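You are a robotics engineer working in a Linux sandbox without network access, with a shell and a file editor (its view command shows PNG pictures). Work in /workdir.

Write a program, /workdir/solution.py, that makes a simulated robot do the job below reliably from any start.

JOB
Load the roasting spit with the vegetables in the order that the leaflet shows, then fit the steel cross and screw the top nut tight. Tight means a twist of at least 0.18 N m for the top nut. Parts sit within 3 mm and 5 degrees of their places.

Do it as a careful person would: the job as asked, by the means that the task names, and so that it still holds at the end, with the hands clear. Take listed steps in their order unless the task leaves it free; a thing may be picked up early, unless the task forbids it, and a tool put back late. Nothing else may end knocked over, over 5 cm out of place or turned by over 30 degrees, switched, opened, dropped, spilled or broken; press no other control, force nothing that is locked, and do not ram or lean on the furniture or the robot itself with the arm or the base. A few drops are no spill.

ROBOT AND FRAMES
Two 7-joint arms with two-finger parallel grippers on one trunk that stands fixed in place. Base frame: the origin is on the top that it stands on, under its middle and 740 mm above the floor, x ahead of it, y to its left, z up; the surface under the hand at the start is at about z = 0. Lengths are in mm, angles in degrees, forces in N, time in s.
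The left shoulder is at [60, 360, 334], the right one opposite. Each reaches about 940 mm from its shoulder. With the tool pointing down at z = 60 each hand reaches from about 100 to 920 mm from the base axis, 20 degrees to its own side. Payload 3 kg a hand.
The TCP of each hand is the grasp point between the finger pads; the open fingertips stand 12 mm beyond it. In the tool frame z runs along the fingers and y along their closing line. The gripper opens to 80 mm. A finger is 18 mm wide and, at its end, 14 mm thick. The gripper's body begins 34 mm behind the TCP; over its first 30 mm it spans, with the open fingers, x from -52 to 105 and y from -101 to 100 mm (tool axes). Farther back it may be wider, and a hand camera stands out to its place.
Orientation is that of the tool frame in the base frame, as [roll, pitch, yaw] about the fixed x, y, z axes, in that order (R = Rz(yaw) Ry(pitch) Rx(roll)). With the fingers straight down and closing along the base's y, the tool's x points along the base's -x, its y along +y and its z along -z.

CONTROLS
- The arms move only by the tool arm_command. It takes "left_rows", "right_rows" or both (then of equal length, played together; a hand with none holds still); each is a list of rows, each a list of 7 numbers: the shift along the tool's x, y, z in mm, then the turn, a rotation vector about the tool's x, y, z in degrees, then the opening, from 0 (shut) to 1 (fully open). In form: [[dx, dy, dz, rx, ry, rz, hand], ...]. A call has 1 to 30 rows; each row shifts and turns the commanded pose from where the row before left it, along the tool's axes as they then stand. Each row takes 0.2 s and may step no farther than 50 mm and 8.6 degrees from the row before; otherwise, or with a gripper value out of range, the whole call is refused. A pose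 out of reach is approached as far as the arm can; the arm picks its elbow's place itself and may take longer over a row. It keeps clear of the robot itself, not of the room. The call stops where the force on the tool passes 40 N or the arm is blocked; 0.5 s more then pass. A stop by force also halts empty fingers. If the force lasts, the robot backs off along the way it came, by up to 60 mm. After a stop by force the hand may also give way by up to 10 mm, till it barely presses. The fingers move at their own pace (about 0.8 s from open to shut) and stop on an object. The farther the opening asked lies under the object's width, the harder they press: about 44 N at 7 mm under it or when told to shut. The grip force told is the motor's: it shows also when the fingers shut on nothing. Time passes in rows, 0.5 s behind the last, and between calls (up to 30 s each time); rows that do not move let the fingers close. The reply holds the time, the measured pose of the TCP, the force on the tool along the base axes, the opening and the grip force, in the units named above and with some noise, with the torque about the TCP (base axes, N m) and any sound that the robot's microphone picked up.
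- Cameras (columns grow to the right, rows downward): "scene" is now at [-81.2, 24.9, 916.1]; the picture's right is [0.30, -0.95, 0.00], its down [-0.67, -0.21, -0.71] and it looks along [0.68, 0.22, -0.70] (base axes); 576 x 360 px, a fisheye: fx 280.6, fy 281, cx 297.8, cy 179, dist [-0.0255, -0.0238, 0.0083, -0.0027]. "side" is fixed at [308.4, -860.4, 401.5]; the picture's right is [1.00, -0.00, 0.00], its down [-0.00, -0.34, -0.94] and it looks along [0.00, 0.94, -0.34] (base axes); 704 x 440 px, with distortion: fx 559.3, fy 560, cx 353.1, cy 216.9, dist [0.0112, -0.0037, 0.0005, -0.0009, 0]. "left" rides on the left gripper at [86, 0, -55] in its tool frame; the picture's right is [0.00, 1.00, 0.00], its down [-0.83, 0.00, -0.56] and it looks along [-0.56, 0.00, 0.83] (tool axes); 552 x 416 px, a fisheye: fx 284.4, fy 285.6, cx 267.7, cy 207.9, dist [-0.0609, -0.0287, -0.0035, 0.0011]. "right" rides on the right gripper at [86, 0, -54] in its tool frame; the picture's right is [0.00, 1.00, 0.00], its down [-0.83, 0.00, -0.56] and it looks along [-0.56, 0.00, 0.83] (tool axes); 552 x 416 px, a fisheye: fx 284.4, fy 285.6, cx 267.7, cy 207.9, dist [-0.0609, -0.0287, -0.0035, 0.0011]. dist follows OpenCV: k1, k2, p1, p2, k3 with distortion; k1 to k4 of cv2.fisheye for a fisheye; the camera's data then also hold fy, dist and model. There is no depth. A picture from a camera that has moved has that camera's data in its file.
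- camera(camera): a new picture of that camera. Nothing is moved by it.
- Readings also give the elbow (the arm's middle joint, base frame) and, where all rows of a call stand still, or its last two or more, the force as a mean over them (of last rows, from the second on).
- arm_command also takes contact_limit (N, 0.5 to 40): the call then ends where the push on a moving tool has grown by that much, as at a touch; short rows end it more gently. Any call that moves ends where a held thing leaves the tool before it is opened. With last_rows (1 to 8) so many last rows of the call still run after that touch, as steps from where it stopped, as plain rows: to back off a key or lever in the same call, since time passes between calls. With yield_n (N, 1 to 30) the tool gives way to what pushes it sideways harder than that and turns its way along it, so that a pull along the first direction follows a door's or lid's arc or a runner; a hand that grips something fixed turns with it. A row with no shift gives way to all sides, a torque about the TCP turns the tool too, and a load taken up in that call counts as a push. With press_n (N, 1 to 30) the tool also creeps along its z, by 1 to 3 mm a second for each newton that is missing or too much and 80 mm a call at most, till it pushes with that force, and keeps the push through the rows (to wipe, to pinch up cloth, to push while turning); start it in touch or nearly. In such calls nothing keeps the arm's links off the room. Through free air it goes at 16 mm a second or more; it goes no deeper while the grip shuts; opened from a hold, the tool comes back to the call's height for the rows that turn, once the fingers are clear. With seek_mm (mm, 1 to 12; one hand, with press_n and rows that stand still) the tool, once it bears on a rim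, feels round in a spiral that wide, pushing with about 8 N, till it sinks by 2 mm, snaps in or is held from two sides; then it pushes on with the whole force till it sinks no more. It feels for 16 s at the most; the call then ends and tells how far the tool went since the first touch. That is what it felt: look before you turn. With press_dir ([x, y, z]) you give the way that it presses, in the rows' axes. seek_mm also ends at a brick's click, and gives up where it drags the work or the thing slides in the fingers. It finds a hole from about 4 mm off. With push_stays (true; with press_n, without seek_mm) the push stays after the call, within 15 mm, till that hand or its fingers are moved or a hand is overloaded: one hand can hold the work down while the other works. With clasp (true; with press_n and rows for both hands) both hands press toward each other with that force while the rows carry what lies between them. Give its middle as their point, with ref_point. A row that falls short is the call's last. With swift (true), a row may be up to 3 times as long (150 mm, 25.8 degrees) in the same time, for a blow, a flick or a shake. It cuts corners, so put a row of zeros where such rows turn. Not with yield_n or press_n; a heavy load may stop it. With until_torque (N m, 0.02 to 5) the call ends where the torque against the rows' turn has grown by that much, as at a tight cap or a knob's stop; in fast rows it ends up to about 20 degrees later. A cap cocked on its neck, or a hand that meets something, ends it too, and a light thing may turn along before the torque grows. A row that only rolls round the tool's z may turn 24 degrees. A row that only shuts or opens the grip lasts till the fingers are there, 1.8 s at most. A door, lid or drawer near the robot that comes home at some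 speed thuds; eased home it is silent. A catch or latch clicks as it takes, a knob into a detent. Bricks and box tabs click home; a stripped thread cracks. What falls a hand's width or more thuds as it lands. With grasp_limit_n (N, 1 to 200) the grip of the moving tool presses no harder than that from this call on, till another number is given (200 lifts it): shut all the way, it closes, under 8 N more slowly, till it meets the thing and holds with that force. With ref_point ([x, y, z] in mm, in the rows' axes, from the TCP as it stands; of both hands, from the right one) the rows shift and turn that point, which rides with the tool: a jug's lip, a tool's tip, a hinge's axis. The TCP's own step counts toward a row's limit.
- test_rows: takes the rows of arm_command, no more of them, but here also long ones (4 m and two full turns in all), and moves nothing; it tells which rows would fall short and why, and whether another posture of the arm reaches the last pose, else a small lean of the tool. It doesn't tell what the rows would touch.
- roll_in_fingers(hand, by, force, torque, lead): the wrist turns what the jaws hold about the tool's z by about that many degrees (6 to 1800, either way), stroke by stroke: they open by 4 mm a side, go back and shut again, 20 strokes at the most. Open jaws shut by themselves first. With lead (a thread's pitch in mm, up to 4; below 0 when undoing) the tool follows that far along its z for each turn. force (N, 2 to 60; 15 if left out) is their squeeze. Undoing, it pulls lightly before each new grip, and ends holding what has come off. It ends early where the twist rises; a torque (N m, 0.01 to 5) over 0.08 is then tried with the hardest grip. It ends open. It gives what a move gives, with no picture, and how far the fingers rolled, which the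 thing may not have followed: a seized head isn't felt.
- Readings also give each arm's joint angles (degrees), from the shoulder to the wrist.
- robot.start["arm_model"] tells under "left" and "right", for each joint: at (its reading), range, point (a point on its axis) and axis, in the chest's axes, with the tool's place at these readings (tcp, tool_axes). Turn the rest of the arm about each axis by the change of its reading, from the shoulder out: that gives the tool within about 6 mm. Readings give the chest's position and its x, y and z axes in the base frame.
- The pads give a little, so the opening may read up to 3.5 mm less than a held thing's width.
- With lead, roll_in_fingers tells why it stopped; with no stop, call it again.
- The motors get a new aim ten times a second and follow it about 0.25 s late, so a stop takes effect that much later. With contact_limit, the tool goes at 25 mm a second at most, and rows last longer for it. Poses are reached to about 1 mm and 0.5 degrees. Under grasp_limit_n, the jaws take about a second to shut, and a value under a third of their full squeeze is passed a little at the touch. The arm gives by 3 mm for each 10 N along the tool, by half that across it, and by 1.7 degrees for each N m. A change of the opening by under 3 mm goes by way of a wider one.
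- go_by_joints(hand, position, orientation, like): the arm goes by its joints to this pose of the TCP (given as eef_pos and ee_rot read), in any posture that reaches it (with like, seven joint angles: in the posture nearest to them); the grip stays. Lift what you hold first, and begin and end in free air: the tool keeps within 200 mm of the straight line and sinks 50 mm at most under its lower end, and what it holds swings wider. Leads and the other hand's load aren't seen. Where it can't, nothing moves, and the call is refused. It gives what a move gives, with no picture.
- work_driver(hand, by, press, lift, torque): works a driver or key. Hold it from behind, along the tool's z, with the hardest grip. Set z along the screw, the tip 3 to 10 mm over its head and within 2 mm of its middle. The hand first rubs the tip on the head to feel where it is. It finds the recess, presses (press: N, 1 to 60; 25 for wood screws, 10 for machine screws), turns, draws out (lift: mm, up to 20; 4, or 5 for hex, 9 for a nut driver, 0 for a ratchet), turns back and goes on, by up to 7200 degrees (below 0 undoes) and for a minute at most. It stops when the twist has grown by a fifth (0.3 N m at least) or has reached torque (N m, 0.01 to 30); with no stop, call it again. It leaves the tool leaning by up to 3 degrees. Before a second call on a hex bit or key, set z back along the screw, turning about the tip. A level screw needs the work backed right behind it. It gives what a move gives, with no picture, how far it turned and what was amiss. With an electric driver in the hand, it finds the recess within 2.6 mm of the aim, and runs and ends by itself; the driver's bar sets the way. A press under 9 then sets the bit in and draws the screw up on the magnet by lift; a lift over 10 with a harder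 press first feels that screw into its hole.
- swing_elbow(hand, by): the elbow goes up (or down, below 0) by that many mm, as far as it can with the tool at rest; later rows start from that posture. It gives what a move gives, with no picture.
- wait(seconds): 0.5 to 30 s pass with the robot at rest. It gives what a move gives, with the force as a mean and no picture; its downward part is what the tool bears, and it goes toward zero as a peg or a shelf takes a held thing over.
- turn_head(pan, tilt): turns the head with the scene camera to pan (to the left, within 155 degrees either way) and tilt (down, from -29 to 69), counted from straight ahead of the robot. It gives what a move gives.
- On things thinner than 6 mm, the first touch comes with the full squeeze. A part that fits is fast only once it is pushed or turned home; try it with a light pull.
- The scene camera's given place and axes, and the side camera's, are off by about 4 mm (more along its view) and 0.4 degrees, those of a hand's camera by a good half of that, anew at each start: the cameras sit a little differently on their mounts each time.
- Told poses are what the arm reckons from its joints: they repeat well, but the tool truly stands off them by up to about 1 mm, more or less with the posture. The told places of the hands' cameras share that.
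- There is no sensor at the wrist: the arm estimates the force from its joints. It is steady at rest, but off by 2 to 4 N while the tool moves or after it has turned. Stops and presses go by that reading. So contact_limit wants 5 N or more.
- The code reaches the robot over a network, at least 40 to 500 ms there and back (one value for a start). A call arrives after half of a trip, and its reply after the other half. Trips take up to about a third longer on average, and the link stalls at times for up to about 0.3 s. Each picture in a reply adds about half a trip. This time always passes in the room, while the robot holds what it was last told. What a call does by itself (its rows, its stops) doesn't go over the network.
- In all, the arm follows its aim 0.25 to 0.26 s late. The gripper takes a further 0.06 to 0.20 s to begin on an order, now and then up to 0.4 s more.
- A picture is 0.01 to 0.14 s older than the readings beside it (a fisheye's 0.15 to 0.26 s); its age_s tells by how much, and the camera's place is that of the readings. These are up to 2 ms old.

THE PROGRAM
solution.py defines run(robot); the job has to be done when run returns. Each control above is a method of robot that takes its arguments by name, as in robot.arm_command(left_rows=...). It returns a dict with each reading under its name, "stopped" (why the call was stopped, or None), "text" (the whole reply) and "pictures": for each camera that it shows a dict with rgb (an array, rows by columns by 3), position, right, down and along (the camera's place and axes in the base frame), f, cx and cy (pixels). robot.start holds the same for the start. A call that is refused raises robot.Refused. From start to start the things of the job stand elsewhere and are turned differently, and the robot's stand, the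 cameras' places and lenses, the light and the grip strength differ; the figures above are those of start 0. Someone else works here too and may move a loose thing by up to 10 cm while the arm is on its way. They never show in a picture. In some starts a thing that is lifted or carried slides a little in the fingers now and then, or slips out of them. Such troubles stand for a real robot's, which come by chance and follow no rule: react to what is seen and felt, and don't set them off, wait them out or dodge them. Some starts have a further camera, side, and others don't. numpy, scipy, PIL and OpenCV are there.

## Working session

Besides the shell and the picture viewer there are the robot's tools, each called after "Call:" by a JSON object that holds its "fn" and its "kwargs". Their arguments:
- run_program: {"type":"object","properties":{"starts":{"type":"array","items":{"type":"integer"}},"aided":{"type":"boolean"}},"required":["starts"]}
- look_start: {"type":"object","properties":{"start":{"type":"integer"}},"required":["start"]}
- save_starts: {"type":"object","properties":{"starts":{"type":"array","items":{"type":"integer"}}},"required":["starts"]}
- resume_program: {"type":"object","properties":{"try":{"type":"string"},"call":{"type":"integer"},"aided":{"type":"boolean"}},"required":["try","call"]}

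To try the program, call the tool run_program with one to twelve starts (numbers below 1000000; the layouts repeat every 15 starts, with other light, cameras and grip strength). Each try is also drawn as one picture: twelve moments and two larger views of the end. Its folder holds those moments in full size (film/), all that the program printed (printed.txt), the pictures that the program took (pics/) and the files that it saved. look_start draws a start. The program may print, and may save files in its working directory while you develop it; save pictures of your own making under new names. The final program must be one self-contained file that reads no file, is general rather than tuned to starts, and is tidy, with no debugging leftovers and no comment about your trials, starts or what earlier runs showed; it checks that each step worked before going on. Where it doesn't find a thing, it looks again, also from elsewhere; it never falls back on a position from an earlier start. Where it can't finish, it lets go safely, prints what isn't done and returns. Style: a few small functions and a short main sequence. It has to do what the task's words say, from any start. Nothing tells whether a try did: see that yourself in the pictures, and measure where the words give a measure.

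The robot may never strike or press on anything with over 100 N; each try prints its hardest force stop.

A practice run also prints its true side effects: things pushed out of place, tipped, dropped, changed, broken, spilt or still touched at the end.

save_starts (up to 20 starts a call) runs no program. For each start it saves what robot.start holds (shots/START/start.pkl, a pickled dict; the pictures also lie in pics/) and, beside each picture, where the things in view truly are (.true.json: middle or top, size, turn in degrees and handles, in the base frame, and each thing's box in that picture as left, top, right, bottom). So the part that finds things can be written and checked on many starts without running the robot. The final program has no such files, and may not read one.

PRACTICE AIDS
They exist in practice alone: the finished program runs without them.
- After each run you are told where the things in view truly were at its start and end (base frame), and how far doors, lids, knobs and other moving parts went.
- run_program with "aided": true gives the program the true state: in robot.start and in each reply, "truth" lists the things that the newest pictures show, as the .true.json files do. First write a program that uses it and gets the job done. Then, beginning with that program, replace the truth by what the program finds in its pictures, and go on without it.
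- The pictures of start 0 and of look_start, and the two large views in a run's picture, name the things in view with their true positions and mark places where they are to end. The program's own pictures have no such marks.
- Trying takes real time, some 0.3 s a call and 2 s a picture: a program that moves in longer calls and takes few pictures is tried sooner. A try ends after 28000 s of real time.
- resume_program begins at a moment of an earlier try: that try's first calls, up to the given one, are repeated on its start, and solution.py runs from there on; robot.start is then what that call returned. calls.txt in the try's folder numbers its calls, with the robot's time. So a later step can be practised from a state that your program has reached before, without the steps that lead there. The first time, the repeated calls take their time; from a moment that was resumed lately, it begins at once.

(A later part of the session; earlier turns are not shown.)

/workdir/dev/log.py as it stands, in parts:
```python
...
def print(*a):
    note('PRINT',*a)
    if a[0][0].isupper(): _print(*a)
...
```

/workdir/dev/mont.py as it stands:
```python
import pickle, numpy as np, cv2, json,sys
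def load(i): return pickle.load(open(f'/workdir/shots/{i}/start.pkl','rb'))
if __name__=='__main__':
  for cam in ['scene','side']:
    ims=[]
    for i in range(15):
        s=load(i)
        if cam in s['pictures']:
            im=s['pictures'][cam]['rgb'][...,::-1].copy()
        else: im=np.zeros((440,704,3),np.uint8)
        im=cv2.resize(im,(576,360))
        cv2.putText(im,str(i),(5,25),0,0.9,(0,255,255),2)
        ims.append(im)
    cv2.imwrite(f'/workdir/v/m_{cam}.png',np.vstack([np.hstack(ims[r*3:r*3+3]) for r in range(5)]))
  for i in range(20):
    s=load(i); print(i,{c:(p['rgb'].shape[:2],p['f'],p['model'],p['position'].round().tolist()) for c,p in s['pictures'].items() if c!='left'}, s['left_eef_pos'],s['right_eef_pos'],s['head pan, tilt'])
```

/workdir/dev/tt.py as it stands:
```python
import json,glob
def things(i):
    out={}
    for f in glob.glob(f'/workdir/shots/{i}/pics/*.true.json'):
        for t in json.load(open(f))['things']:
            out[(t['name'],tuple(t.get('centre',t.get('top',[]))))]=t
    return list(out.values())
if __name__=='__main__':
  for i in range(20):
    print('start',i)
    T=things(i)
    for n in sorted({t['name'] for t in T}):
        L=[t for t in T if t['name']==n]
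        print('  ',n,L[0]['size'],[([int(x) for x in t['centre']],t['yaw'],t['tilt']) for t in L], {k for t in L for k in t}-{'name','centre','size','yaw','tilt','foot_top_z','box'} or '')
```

```bash
cd /workdir; cat dev/sm.py; for s in 0 1 2 3 4 5 6 7 8 9 10 11; do echo -n "$s: inj $(grep -c INJECT runs/023_start$s/log.txt) picks $(grep -c ^PICK runs/023_start$s/log.txt) | "; grep PRINT runs/023_start$s/log.txt | cut -c7-42 | sort | uniq -c | grep -v Done | tr -s ' ' | tr '\n' ';'; echo; done; python dev/sm.py 023_start2 023_start5 023_start10 | cut -c1-230
```

```text
import sys,re
for d in sys.argv[1:]:
    print('==',d); line=''
    for l in open(f'/workdir/runs/{d}/log.txt'):
        l=l.rstrip(); nums=lambda s:[float(x) for x in re.findall(r'-?\d+\.\d*(?:e-?\d+)?',s)]
        if l.startswith('PICK'):
            if line: print(line)
            n=nums(l); line='%s %s (%.0f,%.0f) y%.0f t%.0f'%(l.split()[1],l.split()[2][0],n[6],n[7],n[9],n[10])
        elif l.startswith('INSERT'): n=nums(l); line+=' >y%.0f t%.0f'%(n[3],n[4])
        elif l.startswith('held'): n=nums(l); line+=' held(%.0f %.0f %.0f q%.2f%s)'%(n[6],n[8],n[10],n[12],' SLID' if 'True' in l else '')
        elif l.startswith('pan check'): n=nums(l); line+=' pan(%.1f %.1f q%.2f)'%(n[0],n[1],n[6])
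        elif l.startswith('pan ['): n=nums(l); line+=' PAN(%.1f %.1f %.1f q%.2f)'%(n[0],n[1],n[3],n[12])
        elif l.startswith('seated'): n=nums(l); line+=' seat(%.1f %.1f q%.2f%s)'%(n[0],n[1],n[6],'' if 'True' in l else ' UNFILLED')
        elif l.startswith('SET'): line+=' '+l[:32]
        elif l.startswith('PRINT'): line+=' !!'+l[6:]
        elif 'seek_mm' in l: line+=' SEEK'
        elif 'stopped' in l and 'contact_limit' in l: line+=' touch@'+l.split('[')[1].split(']')[0].split(',')[2].strip()
        elif 'stopped' in l or 'out of reach' in l and 'arm_' in l: line+=' STOP'+l.split()[0]
    print(line)
0: inj 3 picks 38 |  2 FAILED no skewer is to be found with; 2 skewer: it slipped out of the finger; 27 skewer: the fingers missed it; 5 skewer: things are not where they we; 1 sleeve: it slipped out of the finger;
1: inj 2 picks 17 |  2 skewer: it slipped out of the finger; 5 skewer: the fingers missed it; 2 skewer: things are not where they we;
2: inj 2 picks 7 |  1 FAILED no skewer is to be found with; 2 skewer: it slipped out of the finger; 1 sleeve: it slipped out of the finger;
3: inj 3 picks 46 |  1 FAILED no skewer is to be found with; 1 FAILED the sleeve could not be fitte; 2 skewer: it slipped out of the finger; 1 skewer: something is in the way of t; 9 skewer: the fingers missed it; 2 skewer: things are not where they we; 1 sleeve: it slipped out of the finger; 28 sleeve: things are not where they we;
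4: inj 2 picks 14 |  2 FAILED no skewer is to be found with; 2 skewer: it slipped out of the finger; 6 skewer: the fingers missed it; 3 skewer: things are not where they we;
5: inj 2 picks 12 |  2 FAILED the left arm stopped short; 2 skewer: it slipped out of the finger; 1 skewer: something is in the way of t; 3 skewer: the fingers missed it; 5 skewer: the left arm stopped short; 1 skewer: things are not where they we;
6: inj 3 picks 11 |  2 skewer: it slipped out of the finger; 1 skewer: things are not where they we; 1 sleeve: it slipped out of the finger; 1 sleeve: something is in the way of t; 1 sleeve: things are not where they we;
7: inj 2 picks 10 |  2 skewer: it slipped out of the finger; 1 skewer: the fingers missed it; 2 skewer: things are not where they we;
8: inj 3 picks 53 |  1 FAILED the sleeve could not be fitte; 2 skewer: it slipped out of the finger; 14 skewer: the fingers missed it; 2 skewer: the right arm stopped short; 2 skewer: things are not where they we; 1 sleeve: it slipped out of the finger; 26 sleeve: things are not where they we;
9: inj 2 picks 20 |  2 skewer: it slipped out of the finger; 9 skewer: the fingers missed it; 1 skewer: the left arm stopped short; 1 skewer: things are not where they we;
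10: inj 3 picks 18 |  1 FAILED no skewer is to be found with; 2 skewer: it slipped out of the finger; 5 skewer: the fingers missed it; 2 skewer: things are not where they we; 1 sleeve: it slipped out of the finger;
11: inj 2 picks 12 |  1 FAILED no skewer is to be found with; 1 skewer: it slipped out of the finger; 1 skewer: something is in the way of t; 5 skewer: things are not where they we; 1 sleeve: it slipped out of the finger;
== 023_start2
 PAN(341.8 -23.1 1.8 q0.85) PAN(341.9 -23.2 2.1 q0.82)
sleeve r (406,-348) y80 t-1 STOP#64 !!sleeve: it slipped out of the fingers
sleeve r (406,-348) y35 t0 >y77 t0 pan(0.1 -0.1 q0.88) seat(-0.1 -0.1 q0.55)
skewer r (438,-188) y110 t4 >y77 t0 !!skewer: it slipped out of the fingers seat(1.4 -0.9 q0.18) seat(0.8 1.3 q0.12) seat(0.4 -1.8 q0.17) seat(1.5 0.3 q0.12)
skewer r (429,-225) y20 t-1 >y77 t0 pan(-0.0 0.0 q0.86) seat(-1.2 -4.0 q0.54) seat(-1.7 -1.8 q0.51)
skewer r (422,-266) y20 t-0 >y122 t-0 pan(-0.1 -0.0 q0.84) seat(-0.0 -0.7 q0.66) seat(-1.2 -0.2 q0.67)
skewer r (416,-307) y20 t0 >y77 t-0 !!skewer: it slipped out of the fingers seat(-3.9 -0.5 q0.16) seat(1.1 0.8 q0.10) seat(0.8 -2.3 q0.16) seat(2.9 -1.9 q0.18)
skewer r (377,-165) y110 t26 >y-28 t-54 pan(0.6 -0.8 q0.60) seat(1.1 -0.4 q0.50) seat(2.4 1.4 q0.54) !!FAILED no skewer is to be found within reach !!Done: the spit is loaded and its nut is tight.
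== 023_start5
 PAN(348.8 -20.4 -10.2 q0.82) PAN(349.1 -20.4 -10.6 q0.84)
sleeve r (439,-380) y48 t-0 >y64 t-0 pan(-0.0 -0.1 q0.87) seat(0.1 0.1 q0.38)
skewer r (426,-220) y-27 t1 >y64 t-0 !!skewer: it slipped out of the fingers seat(-1.5 0.7 q0.10) seat(-1.4 -0.3 q0.09) seat(0.3 1.2 q0.06) seat(-3.3 0.6 q0.08)
skewer r (432,-271) y93 t3 >y64 t0 pan(-0.1 0.4 q0.83) seat(0.0 0.3 q0.57) seat(-0.0 -0.1 q0.56)
skewer r (433,-294) y93 t0 >y109 t0 pan(-0.5 -0.4 q0.79) seat(-1.8 2.0 q0.66) seat(-4.0 2.4 q0.70)
skewer r (437,-335) y-12 t-3 >y64 t0 !!skewer: it slipped out of the fingers
skewer r (402,-185) y116 t21 SET DOWN [250.9 120.7  23.6   7. touch@25.6
skewer l (247,116) y-8 t25 !!skewer: the fingers missed it
skewer l (251,115) y-7 t26 !!skewer: the fingers missed it
skewer r (267,118) y8 t25 !!skewer: things are not where they were seen before
skewer r (234,119) y2 t10 touch@20.1 !!skewer: the fingers missed it
skewer r (234,110) y186 t-10 touch@13.7 SET DOWN [209.1   7.6  15.7  90.
skewer l (207,-26) y-98 t24 touch@21.3 touch@21.3 !!skewer: something is in the way of the fingers STOP#608 !!skewer: the left arm stopped short STOP#612 !!skewer: the left arm stopped short STOP#615 !!skewer: the left arm stopped
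== 023_start10
 PAN(299.4 -22.3 -15.4 q0.82) PAN(299.5 -22.3 -15.3 q0.79)
sleeve r (395,-361) y54 t-0 !!sleeve: it slipped out of the fingers
sleeve r (394,-361) y-67 t0 >y75 t0 pan(0.1 0.4 q0.84) seat(-0.1 0.6 q0.40)
skewer r (417,-198) y98 t4 >y60 t-0 pan(0.4 0.1 q0.82) seat(0.4 -1.3 q0.57) seat(-0.9 -1.6 q0.50)
skewer r (411,-239) y23 t-0 !!skewer: it slipped out of the fingers
skewer r (412,-239) y23 t-0 >y105 t0 pan(-0.1 0.2 q0.82) seat(0.1 -0.5 q0.60) seat(-0.8 0.8 q0.61)
skewer r (408,-280) y23 t-1 >y60 t0 pan(-0.1 0.2 q0.82) touch@146.5 seat(0.1 1.1 q0.54) seat(-1.4 1.5 q0.48)
skewer r (398,-316) y24 t1 >y105 t0 !!skewer: it slipped out of the fingers seat(-0.4 -0.2 q0.21) seat(-0.2 1.2 q0.13) seat(0.2 -0.3 q0.09) seat(0.9 2.2 q0.25)
skewer r (361,-122) y111 t19 !!skewer: things are not where they were seen before
skewer r (362,-121) y112 t18 !!skewer: things are not where they were seen before
skewer l (361,-122) y-76 t-24 SET DOWN [ 285.4 -173.4   11.9   touch@15.0
skewer l (259,-150) y-212 t22 touch@21.0 !!skewer: the fingers missed it
skewer l (257,-152) y-215 t25 touch@21.3 !!skewer: the fingers missed it
skewer l (257,-152) y-215 t26 touch@21.4 !!skewer: the fingers missed it
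skewer l (289,-169) y-34 t-30 SET DOWN [330.2 117.7  18.8   0.
skewer r (216,123) y-3 t13 touch@19.7 !!skewer: the fingers missed it
skewer r (216,119) y-0 t8 touch@13.6 SET DOWN [214.8 117.7  13.6   0.
skewer r (216,120) y180 t-10 touch@13.6 SET DOWN [215.8 117.7  13.6 180.
skewer r (216,119) y180 t-10 STOP#676 !!skewer: the fingers missed it !!FAILED no skewer is to be found within reach !!Done: the spit is loaded and its nut is tight.
```

```bash
cd /workdir && python dev/sm.py 023_start1 023_start7 023_start9 023_start4 | cut -c1-170; cat dev/why.sh; sh dev/why.sh 023_start10 'SET DOWN' 1 75 'fit ' | cut -c1-200 | grep -v -E '^R |camera' | sed 's/stopped in row.*/STOP/'
```

```text
== 023_start1
 PAN(270.7 -24.5 -9.2 q0.82) PAN(271.1 -24.2 -9.4 q0.84)
sleeve r (390,-398) y54 t-0 >y81 t0 pan(0.4 0.5 q0.86) seat(-0.4 1.1 q0.55)
skewer r (412,-236) y54 t1 >y66 t-0 pan(0.1 0.1 q0.84) seat(2.5 -1.3 q0.58) seat(1.2 -1.5 q0.52)
skewer r (408,-277) y24 t0 >y111 t0 !!skewer: it slipped out of the fingers
skewer r (395,-319) y-36 t2 >y111 t-0 pan(-0.2 0.2 q0.84) seat(-0.6 1.5 q0.60) seat(-1.4 0.1 q0.64)
skewer r (395,-346) y39 t-2 >y66 t-0 !!skewer: it slipped out of the fingers
skewer r (319,-169) y106 t-28 !!skewer: things are not where they were seen before
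skewer r (319,-169) y106 t-28 touch@15.3 SET DOWN [408.2  87.8  13.6   0.
skewer r (416,103) y12 t-35 !!skewer: things are not where they were seen before
skewer l (438,91) y-187 t24 touch@21.5 !!skewer: the fingers missed it
skewer l (438,89) y-182 t23 touch@21.0 !!skewer: the fingers missed it
skewer l (438,91) y-188 t24 touch@21.2 !!skewer: the fingers missed it
skewer l (403,90) y-173 t25 touch@20.9 !!skewer: the fingers missed it
skewer l (403,92) y-174 t24 touch@21.1 !!skewer: the fingers missed it
skewer l (438,94) y-1 t-28 touch@15.2 SET DOWN [438.7 -84.4  13.6 -90. touch@15.4
skewer l (442,-83) y-90 t-50 touch@15.0 >y-234 t40 pan(0.5 0.3 q0.58) seat(0.4 1.7 q0.51) seat(-1.3 3.3 q0.49)
skewer l (400,-125) y-87 t-30 SET DOWN [426.5  87.5  16.4   0.
skewer l (425,90) y-180 t26 touch@15.2 >y-84 t-64 pan(0.4 -1.1 q0.64) seat(0.2 -5.5 q0.65) seat(0.8 -2.6 q0.56) !!Done: the spit is loaded and its nut is tight.
== 023_start7
 PAN(319.0 265.5 -2.4 q0.80) PAN(318.6 265.3 -2.5 q0.86)
sleeve r (432,-63) y92 t-1 >y88 t-0 pan(-0.6 0.4 q0.93) seat(-0.6 0.9 q0.68)
skewer r (434,-19) y32 t-0 >y72 t-0 !!skewer: it slipped out of the fingers
skewer r (436,-63) y78 t-4 !!skewer: things are not where they were seen before
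skewer r (434,-17) y152 t-0 !!skewer: things are not where they were seen before
skewer r (432,26) y152 t1 >y72 t-0 pan(-0.3 0.3 q0.82) seat(-0.0 1.4 q0.71) seat(-1.7 1.2 q0.54)
skewer r (431,52) y32 t-2 !!skewer: it slipped out of the fingers
skewer r (431,65) y152 t-0 >y118 t0 pan(-0.8 0.3 q0.84) seat(-0.9 0.3 q0.55) seat(-1.9 0.1 q0.64)
skewer r (428,104) y32 t-2 >y72 t-0 pan(-0.8 0.2 q0.84) seat(1.1 0.4 q0.57) seat(0.2 0.7 q0.63)
skewer l (406,123) y-62 t-23 touch@53.2 !!skewer: the fingers missed it
skewer l (420,111) y-68 t-44 >y-182 t40 pan(0.6 -0.0 q0.72) seat(-3.4 -1.0 q0.45) seat(2.4 0.9 q0.59) !!Done: the spit is loaded and its nut is tight.
== 023_start9
 PAN(269.7 177.1 9.0 q0.80) PAN(269.8 177.4 8.6 q0.79)
sleeve r (395,-168) y86 t-1 >y84 t-0 pan(0.1 -0.3 q0.86) seat(0.0 0.6 q0.60)
skewer r (404,-85) y26 t0 >y84 t0 pan(-0.3 0.2 q0.83) seat(0.4 -0.9 q0.61) seat(-0.6 -1.0 q0.61)
skewer r (408,-45) y146 t2 >y129 t0 !!skewer: it slipped out of the fingers
skewer r (402,-125) y26 t-2 >y129 t-0 pan(-0.3 0.0 q0.81) seat(-0.1 -0.2 q0.60) seat(-1.5 -0.2 q0.66)
skewer r (410,-4) y71 t2 !!skewer: things are not where they were seen before
skewer r (373,46) y87 t10 touch@20.1 !!skewer: the fingers missed it
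skewer r (373,46) y87 t8 touch@20.1 !!skewer: the fingers missed it
skewer r (374,48) y84 t10 touch@13.8 SET DOWN [ 326.3 -188.4   14.3   touch@17.5
skewer r (413,-8) y-19 t-3 >y84 t-0 pan(-0.3 -0.1 q0.86) touch@170.8 touch@170.5 SEEK touch@163.2 seat(-0.4 -0.3 q0.54) seat(-1.7 1.1 q0.47)
skewer r (276,-183) y-8 t-30 touch@15.2 SET DOWN [ 273.8 -242.6   17.1  
skewer l (252,-239) y12 t8 touch@20.7 !!skewer: the fingers missed it
skewer l (325,-240) y-172 t26 touch@20.7 !!skewer: the fingers missed it
skewer l (329,-242) y-174 t25 touch@20.8 !!skewer: the fingers missed it
skewer l (329,-243) y-174 t24 touch@20.9 !!skewer: the fingers missed it
skewer l (290,-241) y-181 t24 touch@15.1 >y-66 t-64 !!skewer: it slipped out of the fingers
skewer l (356,-56) y-138 t25 !!skewer: the fingers missed it
skewer l (357,-56) y-139 t25 !!skewer: the fingers missed it
skewer l (357,-56) y-139 t25 !!skewer: the fingers missed it
skewer l (292,-132) y-131 t-32 SET DOWN [ 229.2 -186.9   12.6   STOP#780 !!skewer: the left arm stopped short
skewer l (244,-187) y2 t-44 touch@14.6 >y-171 t40 pan(-0.0 0.9 q0.67) touch@175.5 touch@174.3 SEEK seat(-3.5 -0.1 q0.49) seat(-0.6 -0.3 q0.73) !!Done: the spit is loaded 
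== 023_start4
 PAN(260.2 -20.5 7.6 q0.86) PAN(260.1 -20.0 7.5 q0.81)
sleeve r (424,-257) y90 t0 >y82 t0 pan(-0.2 0.2 q0.87) seat(-0.4 0.4 q0.53)
skewer r (429,-92) y60 t0 >y82 t0 pan(0.1 0.1 q0.81) seat(-0.1 -0.9 q0.54) seat(-0.8 0.9 q0.52)
skewer r (430,-134) y30 t-0 >y128 t-0 !!skewer: it slipped out of the fingers seat(0.4 0.8 q0.11) seat(0.1 -2.0 q0.11) seat(-1.7 1.2 q0.10) seat(-1.0 -1.3 q0.06)
skewer r (428,-174) y30 t-0 >y128 t-0 pan(-0.0 0.2 q0.82) seat(1.0 -0.6 q0.57) seat(0.3 -1.7 q0.62)
skewer r (424,-214) y45 t1 >y82 t-0 !!skewer: it slipped out of the fingers seat(-1.9 0.5 q0.18) seat(-0.2 0.4 q0.08) seat(-1.0 0.1 q0.09) seat(2.2 1.2 q0.15)
skewer l (265,-55) y-218 t22 !!skewer: things are not where they were seen before
skewer l (265,-55) y-216 t24 touch@32.9 !!skewer: the fingers missed it
skewer l (265,-56) y-216 t26 touch@33.3 touch@33.3 !!skewer: the fingers missed it
skewer r (265,-55) y144 t24 touch@33.2 !!skewer: the fingers missed it
skewer r (266,-55) y144 t26 touch@33.4 !!skewer: the fingers missed it
skewer r (266,-55) y144 t26 touch@33.2 !!skewer: the fingers missed it
skewer l (266,-55) y-35 t-27 touch@33.4 !!skewer: the fingers missed it
skewer l (265,-55) y-36 t-26 !!skewer: things are not where they were seen before
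skewer l (265,-55) y-36 t-24 !!skewer: things are not where they were seen before !!FAILED no skewer is to be found within reach !!FAILED no skewer is to be found within 
#!/bin/sh
# why.sh RUN pattern occurrence lines
grep -v "test_rows\|go_b" /workdir/runs/$1/log.txt | grep -v "${5:-zzzz}" | grep -m$3 -B$4 "$2" | tail -$(($4+1)) | sed -E 's/ [0-9]+s\/[0-9]+//; s/ Mz [^ ]+//; s/ q \[[^]]*\]//; s/\{.camera.*//; s/; the commanded.*//; s/, /,/g' | tr -s ' ' | cut -c1-190
 #284 arm_ r [352.6,-145.7,224.6] [-164.3,19.2,-69.3] F [2.3,0.1,-4.3] w 23.5 0.1
 #286 arm_ r [298.2,81.4,224.9] [-179.8,-25.0,-134.7] F [2.7,0.3,2.8] w 23.5 0.0
 #288 arm_ r [297.7,81.4,144.8] [-179.8,-24.9,-134.7] F [2.3,-0.1,0.8] w 23.5 0.0
 #291 arm_ r [298.0,80.9,225.4] [-179.8,-24.8,-134.7] F [1.2,1.8,-1.6] w 23.5 0.0
 #292 arm_ r [318.7,-89.2,225.0] [179.8,-25.0,-179.4] F [-0.1,-0.1,0.6] w 23.5 0.1
 #293 arm_ r [299.8,-216.0,224.8] [180.0,-24.9,135.5] F [-0.8,1.3,-0.8] w 23.5 0.0
 #294 arm_ r [299.9,-216.7,144.9] [180.0,-24.9,135.6] F [-1.1,0.3,1.1] w 23.5 0.0
 #297 arm_ r [300.0,-216.7,225.7] [180.0,-24.8,135.5] F [-1.5,1.9,-0.2] w 23.5 0.1
 #298 arm_ r [370.0,-88.5,225.4] [-179.7,14.9,-44.4] F [1.3,1.0,-1.3] w 23.5 0.0
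 #300 arm_ r [369.9,-88.6,145.4] [-179.7,15.0,-44.4] F [3.8,-1.8,-0.3] w 23.5 0.0
 #303 arm_ r [370.0,-88.9,225.3] [-179.7,14.9,-44.5] F [1.6,-0.7,-2.1] w 23.5 0.2
 #304 arm_ r [395.7,82.3,225.3] [-179.7,-25.3,-44.7] F [1.0,-1.2,-1.0] w 23.5 0.0
 #306 arm_ r [396.0,82.3,145.3] [-179.7,-25.2,-44.7] F [3.0,-0.8,-2.6] w 23.5 0.1
inspected [348.7 -66.9 27. 15. 0. 82.5] False 4
PICK skewer right [348.7 -66.9 27. 15. 0. 82.5] [ 362.1 -121.4 38.8 111.8 17.6 -15.6] [ 49.4 0. -29.1 0. 64. 0. ]
 #309 arm_ r [395.7,81.8,225.3] [-179.7,-25.2,-44.7] F [5.3,-0.3,0.0] w 23.5 0.0
 #310 arm_ r [353.4,-143.7,224.9] [-164.0,17.7,-68.2] F [3.5,1.2,-3.5] w 23.5 0.1
 #312 arm_ r [354.2,-142.7,93.8] [-164.0,17.6,-68.2] F [1.7,0.0,-1.1] w 23.5 0.1
pinpoint [347.7 -67.1 27. 14. 0. 84. ] False
PRINT skewer: things are not where they were seen before
 #314 arm_ r [353.8,-143.5,224.9] [-164.1,17.7,-68.3] F [3.4,0.6,0.4] w 23.5 0.0
 #316 arm_ r [297.6,81.6,224.5] [179.9,-25.0,-134.5] F [2.4,0.5,0.6] w 23.5 0.1
 #318 arm_ r [297.6,81.3,144.7] [180.0,-24.9,-134.6] F [0.9,2.0,0.1] w 23.5 0.0
 #321 arm_ r [297.3,81.4,224.6] [180.0,-24.9,-134.6] F [1.9,0.9,-1.0] w 23.5 0.0
 #322 arm_ r [318.6,-89.4,225.1] [179.8,-25.2,-179.4] F [-1.3,2.4,0.6] w 23.5 0.0
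 #323 arm_ r [300.7,-216.2,224.5] [180.0,-25.0,135.5] F [-0.3,2.7,-0.6] w 23.5 0.2
 #324 arm_ r [300.1,-216.0,145.5] [-180.0,-25.0,135.7] F [-0.6,1.4,0.4] w 23.5 0.1
 #327 arm_ r [300.2,-216.2,225.1] [180.0,-25.0,135.6] F [1.0,0.0,0.2] w 23.5 0.2
 #328 arm_ r [370.0,-88.6,225.1] [-180.0,14.9,-44.6] F [3.2,-0.2,-1.5] w 23.5 0.2
 #330 arm_ r [369.9,-89.0,144.9] [-180.0,15.0,-44.6] F [2.2,-0.2,-1.1] w 23.5 0.0
 #333 arm_ r [370.0,-88.9,225.3] [-180.0,14.9,-44.7] F [3.1,0.2,-1.5] w 23.5 0.1
 #334 arm_ r [396.0,83.1,224.8] [-179.9,-25.1,-44.5] F [2.7,-0.4,-3.1] w 23.5 0.0
 #336 arm_ r [396.4,83.0,145.1] [-179.9,-25.1,-44.5] F [4.9,1.7,-0.7] w 23.5 0.1
inspected [347.7 -67.1 27. 14. 0. 84. ] False 4
 #338 arm_ r [396.3,82.4,225.5] [-179.9,-25.0,-44.6] F [2.4,-0.8,-1.8] w 23.5 0.0
 #339 arm_ r [483.2,-61.2,393.6] [-179.9,-10.1,-89.9] F [1.6,0.8,-1.4] w 23.5 0.1
 #340 arm_ r [519.9,-213.8,561.5] [179.9,5.1,-134.6] F [2.9,1.5,-1.6] w 23.5 0.2
 #342 arm_ r [509.5,-360.3,729.7] [179.8,19.9,180.0] F [1.2,1.1,-1.5] w 23.5 0.1
PICK skewer left [347.7 -67.1 27. 14. 0. 84. ] [ 361.4 -122.2 37.3 -76. -24. -0. ] [-47.6 0. -32.5 -0. -60. -0. ]
 #344 arm_ l [524.4,194.1,560.4] [-180.0,4.9,154.7] F [1.9,0.2,-0.9] w 23.5 0.1
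 #345 arm_ l [478.8,18.6,392.3] [-179.8,-9.7,129.3] F [1.8,-1.0,0.0] w 23.5 0.1
 #346 arm_ l [366.5,-146.5,224.6] [-179.9,-24.0,104.1] F [3.1,-1.3,-2.0] w 23.5 0.0
 #348 arm_ l [366.5,-146.3,91.4] [-179.8,-23.9,104.2] F [2.6,-2.0,-2.3] w 23.5 0.1
pinpoint [347.7 -67.1 27. 14. 0. 84. ] False
 #350 arm_ l [365.3,-137.9,73.7] [-179.8,-23.9,104.2] F [3.1,-1.3,-1.5] w 23.5 0.1
 #351 arm_ l {'contact_limit': 9} [361.7,-122.0,36.2] [-179.8,-23.9,104.2] F [-0.1,0.0,-0.3] w 23.5 0.0
 #352 arm_ l [361.5,-122.1,36.1] [-179.8,-23.9,103.7] F [-0.2,-0.1,-0.1] w 5.4 22.5
load [-48.1 0. -31.3 0. -60.1 0. ]
 #353 arm_ l [360.9,-122.5,327.7] [-179.8,-23.9,103.7] F [-0.2,1.1,-1.8] w 5.4 21.8
SET DOWN [ 285.4 -173.4 11.9 -43. -29.9 -0. ]
```

```bash
cd /workdir && cat dev/vis.py dev/skset.py; sh dev/why.sh 023_start1 'fingers missed' 1 42 'fit ' | cut -c1-150 | sed 's/stopped in row.*/STOP/' | grep -v 'w 23.. 0.[0-9]$'
```

```text
import sys,pickle,glob,time; sys.path.insert(0,'/workdir/dev')
for _f in ('a_vision','b_hand','c_table'): exec(compile(open(f'/workdir/src/{_f}.py').read(),f'/workdir/src/{_f}.py','exec'))
from cam import nice,tile
def note(*a): pass
from mont import load
from tt import things
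np.set_printoptions(precision=2, suppress=True, linewidth=170)
def canvas(d,s=2): return cv2.resize(nice(d['rgb']),None,fx=s,fy=s,interpolation=cv2.INTER_CUBIC)
def draw(im,pic,shape,p,s=2,col=(0,255,0),txt=None):
    px,_=pic.trace(pic.outline(shape,p),p)
    for q in px: cv2.circle(im,(int((q.real+.5)*s),int((q.imag+.5)*s)),1 if s>2 else 0,col,-1)
    if txt: q=px.mean(); cv2.putText(im,txt,(int(q.real*s)+5,int(q.imag*s)),0,.4,(0,255,255),1)
import json,os
class Run:
    def __init__(s,d):
        s.d=d if d.startswith('/') else '/workdir/runs/'+d; s.log=pickle.load(open(s.d+'/log.pkl','rb'))
        fs=sorted([f for f in glob.glob(s.d+'/pics/*.png') if not os.path.basename(f).startswith('000_')],key=lambda f:int(os.path.basename(f).split('_')[0]))
        cams=[l for l in s.log if l[1]=='camera']; assert len(fs)==len(cams),(len(fs),len(cams))
        s.files={l[0]:f for l,f in zip(cams,fs)}; s.truth={l[0]:l[3].get('truth',[]) for l in cams}; s.looks={l[0]:l[3] for l in s.log if l[1]=='look'}; s.ns=list(s.files)
    def data(s,n):
        d=json.load(open(s.files[n][:-4]+'.json')); d['rgb']=cv2.imread(s.files[n])[...,::-1].copy(); return d
    def pic(s,n):
        d=s.data(n); p=Picture(d); p.data=d
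        if n in s.looks: p=p.moved(s.looks[n]['position'],s.looks[n]['axes']); p.hand=s.looks[n]['hand']
        return p
from vis import *
import re
def vec(l,k=0): return np.array(re.findall(r'\[([^\]]*)\]',l)[k].split(),float)
def events(d):
    """yield (kind, line, camera numbers so far, state)"""
    cams=[]; st={}
    for l in open(d+'/log.txt'):
        m=re.match(r'\s+#(\d+) camera',l)
        if m: cams.append(int(m[1])); st['new']=set()
        if 'fit rack' in l and 'rack' not in st['new'] and float(l.split()[-2])>.5: st['rack']=vec(l); st['new'].add('rack')
        if l.startswith('pan ['): st['pan']=vec(l)[:6]
        if l.startswith('PICK'): st['what']=l.split()[1]; st['pick']=vec(l); st['side']=l.split()[2]
        if l.startswith('INSERT'): st['goal']=vec(l); st['held']=vec(l,1)
        k=l.split()[0] if l.strip() else ''
        if k in('pinpoint','seated'): yield k,l,cams,st
pinpoint [384.8 91.1 1. 90. 0. 91.5] False
PRINT skewer: things are not where they were seen before
 #270 camera 
 #276 camera 
 #281 camera 
 #286 camera 
R skewer 4 [384.8 91.1 3. 90. 0. 90. ] 0.73
R skewer 4 [380.8 90.1 1. 90. 0. 88.5] 0.78
R skewer 4 [380.8 90.1 1. 90. 0. 88.5] 0.79
R skewer 4 [380.8 90.1 1. 90. 0. 88.5] 0.79
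inspected [380.8 90.1 1. 90. 0. 88.5] False 4
PICK skewer left [380.8 90.1 1. 90. 0. 88.5] [ 437.9 91.3 15.5 -187.1 23.6 16.4] [ 49.4 0. -29.1 0. 64. 0. ]
 #294 arm_ l [504.1,230.4,476.6] [172.0,21.7,86.3] F [0.5,-3.0,0.3] w 24.3 0.1
 #296 arm_ l [461.6,104.8,223.7] [163.6,23.7,-7.3] F [0.1,-3.3,0.9] w 24.3 0.0
 #297 arm_ l [461.9,105.4,67.6] [163.7,23.5,-7.2] F [1.5,-3.2,0.8] w 24.3 0.1
 #298 camera 
R skewer 5 [380.8 90.1 3. 90. 0. 90. ] 0.75
R skewer 5 [380.8 90.1 1. 90. 0. 88.5] 0.77
R skewer 5 [380.8 90.1 1. 90. 0. 88.5] 0.77
R skewer 5 [380.8 90.1 1. 90. 0. 88.5] 0.77
pinpoint [380.8 90.1 1. 90. 0. 88.5] False
 #299 arm_ l [453.7,100.4,50.6] [163.7,23.6,-7.2] F [1.4,-2.7,0.2] w 24.3 0.0
 #300 arm_ l {'contact_limit': 9} [439.7,93.3,21.5] [163.9,22.7,-7.0] F [-2.1,0.6,1.8] w 24.3 0.0 STOP
 #301 arm_ l [440.0,93.0,22.2] [163.6,23.2,-7.1] F [-2.6,-0.8,2.6] w 0.0 25.7
PRINT skewer: the fingers missed it
```

```bash
cd /workdir && grep -B12 -m1 'PICK skewer left .380.8' runs/023_start1/log.txt | grep test_rows | cut -c1-500; grep -h '^PICK' runs/023_*/log.txt | python -c "
import sys,re
from collections import Counter
c=Counter()
for l in sys.stdin:
    v=[x.split() for x in re.findall(r'\[([^\]]*)\]',l)]
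    if abs(float(v[0][5]))>45: c[abs(float(v[1][5]))>8]+=1
print(c)"; python dev/sm.py 023_start3 023_start8 | cut -c1-150 | awk 'NR<8 || (NR>30&&NR<58) || NR>76'
```

```text
   #293 test_rows left every row is in reach
Counter({True: 74, False: 52})
== 023_start3
 PAN(287.0 -13.3 9.3 q0.83) PAN(287.5 -13.0 9.1 q0.82)
sleeve r (414,-355) y54 t0 !!sleeve: it slipped out of the fingers
sleeve r (414,-369) y75 t0 !!sleeve: things are not where they were seen before
sleeve r (422,-361) y-30 t0 !!sleeve: things are not where they were seen before
sleeve r (403,-364) y30 t0 !!sleeve: things are not where they were seen before
sleeve r (424,-368) y-75 t0 !!sleeve: things are not where they were seen before
sleeve r (426,-369) y150 t30 !!sleeve: things are not where they were seen before !!FAILED the sleeve could not be fitted
skewer r (385,-173) y99 t-0 !!skewer: things are not where they were seen before
skewer r (390,-225) y-21 t1 !!skewer: things are not where they were seen before
skewer r (389,-187) y99 t-4 >y69 t-0 pan(0.1 -0.2 q0.87) seat(1.3 -1.1 q0.55) seat(0.5 -2.1 q0.60)
skewer r (404,-272) y-21 t-2 >y129 t0 !!skewer: it slipped out of the fingers
skewer r (396,-226) y39 t-2 >y129 t-0 pan(-0.2 -0.1 q0.85) seat(1.8 2.4 q0.60) seat(-0.5 1.7 q0.66)
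skewer r (411,-312) y24 t-1 touch@148.2 touch@147.8 !!skewer: something is in the way of the fingers
skewer r (410,-312) y-21 t-2 !!skewer: it slipped out of the fingers
skewer r (400,-310) y174 t-2 >y84 t-0 pan(-0.2 -0.4 q0.90) seat(0.2 0.8 q0.61) seat(-1.0 0.7 q0.61)
skewer r (452,-235) y90 t26 !!skewer: the fingers missed it
skewer r (452,-235) y90 t26 !!skewer: the fingers missed it
skewer r (452,-235) y90 t26 !!skewer: the fingers missed it
skewer r (451,-137) y87 t-10 touch@19.9 !!skewer: the fingers missed it
skewer r (451,-137) y87 t-10 touch@19.9 !!skewer: the fingers missed it
skewer l (452,-249) y-90 t-8 touch@47.5 !!skewer: the fingers missed it
skewer r (451,-137) y87 t-10 touch@20.1 !!skewer: the fingers missed it
skewer l (452,-249) y-90 t-10 !!skewer: the fingers missed it
skewer l (452,-249) y-90 t-8 !!skewer: the fingers missed it !!FAILED no skewer is to be found within reach !!Done: the spit is loaded and its nut is 
== 023_start8
 PAN(277.9 270.3 6.4 q0.82) PAN(278.9 269.4 7.0 q0.79)
sleeve r (391,-52) y74 t-0 >y97 t0 !!sleeve: it slipped out of the fingers
sleeve r (385,6) y-0 t0 !!sleeve: things are not where they were seen before
sleeve r (385,4) y165 t0 !!sleeve: things are not where they were seen before
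sleeve r (384,6) y120 t0 !!sleeve: things are not where they were seen before
sleeve r (383,7) y0 t0 !!sleeve: things are not where they were seen before
sleeve r (385,4) y165 t0 !!sleeve: things are not where they were seen before
sleeve r (384,7) y120 t0 !!sleeve: things are not where they were seen before
sleeve r (296,292) y225 t0 !!sleeve: things are not where they were seen before
sleeve r (264,292) y165 t-12 !!sleeve: things are not where they were seen before !!FAILED the sleeve could not be fitted
skewer r (405,-10) y13 t-2 >y82 t-0 pan(0.3 -0.2 q0.81) seat(2.2 -0.3 q0.46) seat(1.2 -0.8 q0.54)
skewer r (419,26) y133 t3 >y142 t0 !!skewer: it slipped out of the fingers
skewer r (428,67) y134 t2 !!skewer: things are not where they were seen before
skewer r (439,108) y119 t3 !!skewer: things are not where they were seen before
skewer r (428,67) y14 t-0 >y142 t0 pan(-0.4 -0.0 q0.73) seat(2.3 1.5 q0.35) seat(-0.8 1.4 q0.58)
skewer r (353,181) y116 t-12 SET DOWN [ 280.2 -122.6   11.9   !!skewer: it slipped out of the fingers
skewer r (438,106) y74 t-0 >y82 t-0 pan(-0.3 -0.2 q0.84) seat(-0.3 1.8 q0.62) seat(-1.9 0.8 q0.49)
skewer r (332,57) y67 t-27 touch@21.3 !!skewer: the fingers missed it
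skewer r (327,33) y84 t25 touch@21.3 !!skewer: the fingers missed it
skewer r (327,33) y84 t25 touch@21.4 !!skewer: the fingers missed it
skewer r (338,31) y84 t25 STOP#1905 !!skewer: the right arm stopped short STOP#1906 !!skewer: the right arm stopped short
skewer r (351,88) y74 t-10 touch@19.8 !!skewer: the fingers missed it
skewer r (344,55) y68 t-27 touch@21.4 !!skewer: the fingers missed it
skewer l (339,30) y-95 t-27 touch@21.0 !!skewer: the fingers missed it
skewer l (334,13) y-102 t-11 touch@19.7 !!skewer: the fingers missed it
skewer l (334,13) y-102 t-11 touch@19.5 !!skewer: the fingers missed it
skewer l (344,53) y-101 t10 touch@13.4 SET DOWN [ 256.4 -121.7   12.3  
skewer l (324,-126) y-174 t25 touch@20.3 !!skewer: the fingers missed it
skewer l (324,-126) y-174 t25 touch@20.5 !!skewer: the fingers missed it
skewer l (324,-125) y-173 t24 touch@20.4 !!skewer: the fingers missed it
skewer l (300,-122) y-188 t25 touch@20.8 !!skewer: the fingers missed it
skewer l (256,-124) y-8 t25 touch@20.8 !!skewer: the fingers missed it
skewer l (256,-124) y-8 t25 touch@20.8 !!skewer: the fingers missed it
skewer l (301,-123) y-1 t-32 SET DOWN [ 217.2 -121.7   16.7  
skewer l (253,-122) y0 t-48 touch@14.5 >y-189 t40 pan(0.4 -1.0 q0.73) seat(-3.6 0.4 q0.46) seat(-0.7 -0.4 q0.57) !!Done: the spit is loaded and its nu
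```

```bash
cd /workdir && for d in runs/01[2-8]_*; do grep -q INJECT $d/log.txt || grep -B1 -E 'PRINT (skewer|sleeve|nut|cross): it slipped' $d/log.txt | grep -v '^--' | paste - - | sed -E 's/^ +#([0-9]+) [^[]*(\[[^]]*\]).*PRINT ([a-z]+).*/\1 \2 \3/' | sed "s/^/$(basename $d) /"; done; grep -h 'slipped' runs/01[78]_*/log.txt | sort | uniq -c; sh dev/why.sh 023_start8 'slipped' 1 4; sh dev/why.sh 023_start8 'not where' 1 60 | grep -E 'sleeve|camera'|tail -12; sh dev/why.sh 023_start3 'not where' 3 120 | grep -E 'sleeve|camera|pinp|rack'
```

```text
014_start13 715 [431.9, -7.0, 224.6] cross
014_start15 64 [426.1, -393.0, 323.7] sleeve
014_start23 89 [403.2, -6.5, 321.2] skewer
017_start33 545 [192.5, -212.0, 225.1] cross
017_start37 125 [428.3, 24.5, 328.8] skewer
018_start50 91 [395.2, 12.0, 329.8] skewer
018_start50 260 [382.7, 113.7, 261.2] skewer
018_start52 669 [246.2, 45.1, 225.6] cross
      3 PRINT carrot: it slipped out of the fingers
      2 PRINT cross: it slipped out of the fingers
      5 PRINT onion: it slipped out of the fingers
      5 PRINT potato: it slipped out of the fingers
      3 PRINT skewer: it slipped out of the fingers
 #66 arm_ r [391.4,-52.1,322.1] [180.0,0.2,-106.2] F [0.6,-1.1,0.6] w 17.6 27.5
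INSERT sleeve right [278.9 269.2 147. 97. 0.1 0. ] [ 0.1 0. -59.9 0. -0.1 0. ]
INJECT 0 [391.3 -51.8 322.3 73.9 0.1 0. ]
 #68 arm_ r [359.5,99.9,323.6] [-179.8,0.1,-94.5] F [1.6,-1.4,-0.4] w 25.6 0.0 heard: thud
PRINT sleeve: it slipped out of the fingers
PRINT sleeve: it slipped out of the fingers
 #72 camera 
 fit sleeve 1 [385. 5.6 101.5 -0.3 0. 0. ] 0.59 True
 fit sleeve 1 [390.3 -19.1 101.5 0.2 0. 0. ] 0.59 True
 fit sleeve 1 [384.8 23. 101.5 0.2 0. 0. ] 0.55 True
R sleeve 1 [390.7 -16.4 43. 10. 0. 90. ] 0.53
R sleeve 1 [403.2 -87.4 9. 10. 0. 90. ] 0.39
R sleeve 1 [615.8 87.3 9. -82.5 0. 90. ] 0.24
R sleeve 1 [610.5 36.1 9. -82.5 0. 90. ] 0.15
PICK sleeve right [385. 5.6 101.5 -0.3 0. 0. ] [385. 5.6 162. -0.3 0. 0. ] [ 0. 0. -60.5 0. 0. 0. ]
 #76 camera 
PRINT sleeve: things are not where they were seen before
PICK sleeve right [ 414.4 -355.8 101.5 -81.1 0.4 0.5] [ 413.9 -355.4 162. 53.9 0.1 -0.6] [ 0. 0. -60.5 0. 0. 0. ]
 #56 camera 
 fit sleeve 1 [ 412.6 -355.6 101.5 -81.1 0.2 -0.6] 0.55 True
 #59 camera 
 fit sleeve 2 [ 413.5 -355. 101.5 -81.1 -0.3 0.1] 0.73 True
pinpoint [ 413.5 -355. 101.5 -81.1 -0.3 0.1] False
PRINT sleeve: it slipped out of the fingers
 #69 camera 
 fit rack 1 [ 405.8 -304.9 17. -81.1 0. 0. ] 0.69 False
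 fit rack 1 [ 412.7 -348.7 17. -81.1 0. 0. ] 0.52 False
 fit rack 1 [ 390.9 -209.8 17. -81.1 0. 0. ] 0.54 True
 fit sleeve 1 [ 414.1 -368.6 67.5 -0.2 0. 0. ] 0.76 True
 fit sleeve 1 [ 413.7 -349.2 67.5 0.1 0. 0. ] 0.4 True
 fit sleeve 1 [ 417.2 -381.4 67.5 -0. 0. 0. ] 0.33 True
 fit sleeve 1 [ 653.2 -375.8 67.5 -0. 0. 0. ] 0.33 True
R sleeve 1 [ 415.7 -354.4 9. 2.5 0. 90. ] 0.52
R sleeve 1 [ 415.7 -414.5 9. 0. 0. 90. ] 0.29
R sleeve 1 [ 410.1 -304. 43. 22.5 0. 90. ] 0.23
R sleeve 1 [ 661.3 -396.5 9. -82.5 0. 90. ] 0.22
PICK sleeve right [ 414.1 -368.6 67.5 -0.2 0. 0. ] [ 414.1 -368.6 128. 74.8 0. 0. ] [ 0. 0. -60.5 0. 0. 0. ]
 #74 camera 
PRINT sleeve: things are not where they were seen before
 #78 camera 
 fit sleeve 1 [ 422.5 -360.8 67.5 -0. 0. 0. ] 0.67 True
 fit sleeve 1 [ 390.6 -217.7 101.5 0.1 0. 0. ] 0.39 False
 fit sleeve 1 [ 435.8 -367. 67.5 -0. 0. 0. ] 0.32 True
R sleeve 1 [ 410.4 -352. 9. 57.5 0. 90. ] 0.25
R sleeve 1 [ 406.7 -297. 43. 7.5 0. 90. ] 0.25
R sleeve 1 [ 399.1 -205.5 43. -12.5 0. 90. ] 0.24
R sleeve 1 [ 461. -384.3 9. 57.5 0. 90. ] 0.23
PICK sleeve right [ 422.5 -360.8 67.5 -0. 0. 0. ] [ 422.5 -360.8 128. -30. 0. 0. ] [ 0. 0. -60.5 0. 0. 0. ]
 #82 camera 
PRINT sleeve: things are not where they were seen before
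 #85 camera 
 fit sleeve 1 [ 402.7 -364.5 67.5 -0.1 0. 0. ] 0.64 True
 fit sleeve 1 [ 417.8 -351.9 67.5 0. 0. 0. ] 0.36 True
 fit sleeve 1 [ 443.8 -350.5 67.5 -0. 0. 0. ] 0.34 False
R sleeve 1 [ 439.4 -307.9 9. 12.5 0. 90. ] 0.39
R sleeve 1 [ 415.4 -353.7 9. -45. 0. 90. ] 0.39
R sleeve 1 [ 373.1 -396.9 9. -42.5 0. 90. ] 0.33
R sleeve 1 [ 407.9 -265.9 43. 7.5 0. 90. ] 0.29
PICK sleeve right [ 402.7 -364.5 67.5 -0.1 0. 0. ] [ 402.7 -364.5 128. 29.9 0. 0. ] [ 0. 0. -60.5 0. 0. 0. ]
 #89 camera 
PRINT sleeve: things are not where they were seen before
```

```bash
cd /workdir && sh dev/why.sh 023_start5 'stopped short' 3 22 '^R '; sh dev/why.sh 023_start8 'stopped short' 2 6 '^R '; sh dev/why.sh 023_start9 'stopped short' 1 4 '^R '; grep -E 'inspected' runs/023_start2/log.txt;  grep -B2 -A1 '#676' runs/023_start10/log.txt | cut -c1-330; grep -h 'stopped in' runs/023_start0/log.txt | grep -v contact_limit | cut -c1-330
```

```text
 #509 arm_ r [395.7,-186.3,393.8] [179.9,7.0,-147.0] F [-1.7,0.7,0.9] w 22.8 0.0
 #510 arm_ r [461.1,-262.2,561.4] [179.8,13.3,-163.5] F [-0.4,2.3,0.2] w 22.8 0.0
 #511 arm_ r [509.2,-359.2,730.1] [-179.9,19.9,-179.9] F [-0.3,1.4,-1.2] w 22.8 0.0
PICK skewer left [208. -48.3 4. -1. 0. 91.5] [207.2 -26.2 15.5 -98.1 23.6 16.4] [ 18. 0. -13.8 0. 64. 0. ]
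 #513 arm_ l [451.9,192.5,560.7] [174.4,21.0,147.1] F [2.6,1.3,1.4] w 24.1 0.0
 #514 arm_ l [338.2,67.0,393.0] [168.9,22.2,114.3] F [1.6,2.6,-1.4] w 24.1 0.0
 #516 arm_ l [192.4,0.1,224.3] [163.5,23.6,81.7] F [2.0,3.0,-1.8] w 24.1 0.0
 #518 arm_ l [193.5,-0.3,67.3] [163.6,23.7,81.7] F [-1.0,2.7,0.8] w 24.1 0.1
 #519 camera 
pinpoint [208. -48.3 3. 0. 0. 90. ] False
 #520 arm_ l [197.0,-7.9,49.5] [163.5,25.2,82.9] F [0.1,2.3,0.1] w 24.1 0.0
 #521 arm_ l {'contact_limit': 9} [204.3,-22.7,21.3] [163.5,25.2,83.0] F [-1.7,0.6,0.7] w 24.1 0.0 stopped in row 13 (left hand): the force on the tool changed by as much as was asked
 #522 arm_ l {'contact_limit': 9} [204.5,-22.5,21.3] [163.5,25.2,82.9] F [1.6,-0.5,0.9] w 23.8 0.1 stopped in row 3 (left hand): the force on the tool changed by as much as was asked
PRINT skewer: something is in the way of the fingers
 #523 arm_ l [203.8,-23.1,224.4] [163.0,25.0,82.6] F [2.1,1.0,-0.5] w 24.1 0.0
inspected [208. -48.3 3. 0. 0. 90. ] True 0
inspected [429. -61. 15. 12.5 0. 90. ] True 0
 #608 arm_ l [286.9,11.7,314.0] [165.9,24.5,100.0] F [1.8,0.2,-2.2] w 24.1 0.1 left hand out of reach,approached as far as the arm can: row 4 (row 4: joint 5,6 at its end (1 is at the should
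PRINT skewer: the left arm stopped short
 #612 arm_ l [289.4,13.3,316.1] [165.9,25.1,100.5] F [1.3,-0.6,-0.9] w 24.1 0.0 left hand out of reach,approached as far as the arm can: row 1 (row 1: joint 5,6 at its end (1 is at the shoul
PRINT skewer: the left arm stopped short
 #615 arm_ l [292.8,14.8,318.4] [165.9,25.0,100.9] F [1.7,-2.3,1.8] w 24.1 0.1 left hand out of reach,approached as far as the arm can: row 1 (row 1: joint 5,6 at its end (1 is at the should
PRINT skewer: the left arm stopped short
 #1903 arm_ r [318.4,8.7,67.7] [-163.0,25.0,-96.0] F [0.7,0.0,0.5] w 24.1 0.1
 #1904 camera 
pinpoint [339.4 32.8 3. -13.5 0. 91.5] False
 #1905 arm_ r [319.1,8.4,68.7] [-163.3,25.9,-96.5] F [0.2,1.4,0.7] w 24.1 0.0 right hand out of reach,approached as far as the arm can: row 2 (row 2: joint 3,6 at its end (1 is at the should
PRINT skewer: the right arm stopped short
 #1906 arm_ r [318.2,7.5,193.9] [-162.8,26.4,-96.1] F [-0.5,0.6,0.8] w 24.1 0.0 right hand out of reach,approached as far as the arm can: row 4 (row 4: joint 3 at its end (1 is at the should
PRINT skewer: the right arm stopped short
 #776 arm_ l [177.9,-156.9,145.0] [180.0,15.1,102.8] F [-1.3,-0.5,-0.2] w 23.0 0.0
 #777 camera 
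 #779 arm_ l [178.5,-157.5,225.0] [180.0,15.1,102.8] F [-0.9,-1.6,-1.8] w 23.0 0.1
 #780 arm_ l [199.4,-189.0,225.3] [-179.8,5.8,123.4] F [-2.1,-1.0,-1.2] w 23.0 0.1 left hand out of reach,approached as far as the arm can: row 4 (row 4: the arm would meet the other arm; sh
PRINT skewer: the left arm stopped short
inspected [ 357.2 -112.2   29.    20.5    0.    79.5] False 4
inspected [472.7 -36.9   5.   16.5   0.   90. ] False 4
inspected [472.7 -36.9   5.   16.5   0.   90. ] False 4
inspected [472.7 -36.9   5.   16.5   0.   90. ] False 4
inspected [472.7 -36.9   5.   16.5   0.   90. ] False 4
   #674 1327s/2307 arm_ r  [203.6, 119.2, 49.8] [179.8, -11.4, -1.1] F [-0.9, -0.5, 2.4] Mz -0.03 w 24.0 0.0 q [76, 24, -3, 136, -31, 20, -77]
   #675 1331s/2310 arm_ r {'contact_limit': 9} [211.1, 119.6, 13.8] [180.0, -11.3, -1.1] F [-0.4, -1.2, 7.1] Mz 0.09 w 23.5 0.0 q [76, 30, -5, 134, -33, 16, -75]
   #676 1332s/2311 arm_ r  [211.1, 118.2, 13.7] [180.0, -11.2, -1.1] F [0.9, 3.1, -1.5] Mz 0.03 w 13.8 0.0 q [76, 30, -4, 134, -33, 15, -75] stops so far: 1, the hardest at 40 N stopped in row 1 (right hand): the force on the tool passed its limit at 40 N (the readings are from after the stop); the commanded pose is now the meas
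PRINT skewer: the fingers missed it
   #1479 3072s/4776 arm_ r  [385.5, -138.3, 13.9] [-179.9, 11.3, -96.8] F [-1.3, -0.6, -0.3] Mz 0.04 w 28.1 0.0 q [6, 26, 17, 156, -23, -7, -39] stops so far: 2, the hardest at 40 N stopped in row 1 (right hand): the force on the tool passed its limit at 40 N (the readings are from after the stop); the commanded pose is now the 
```

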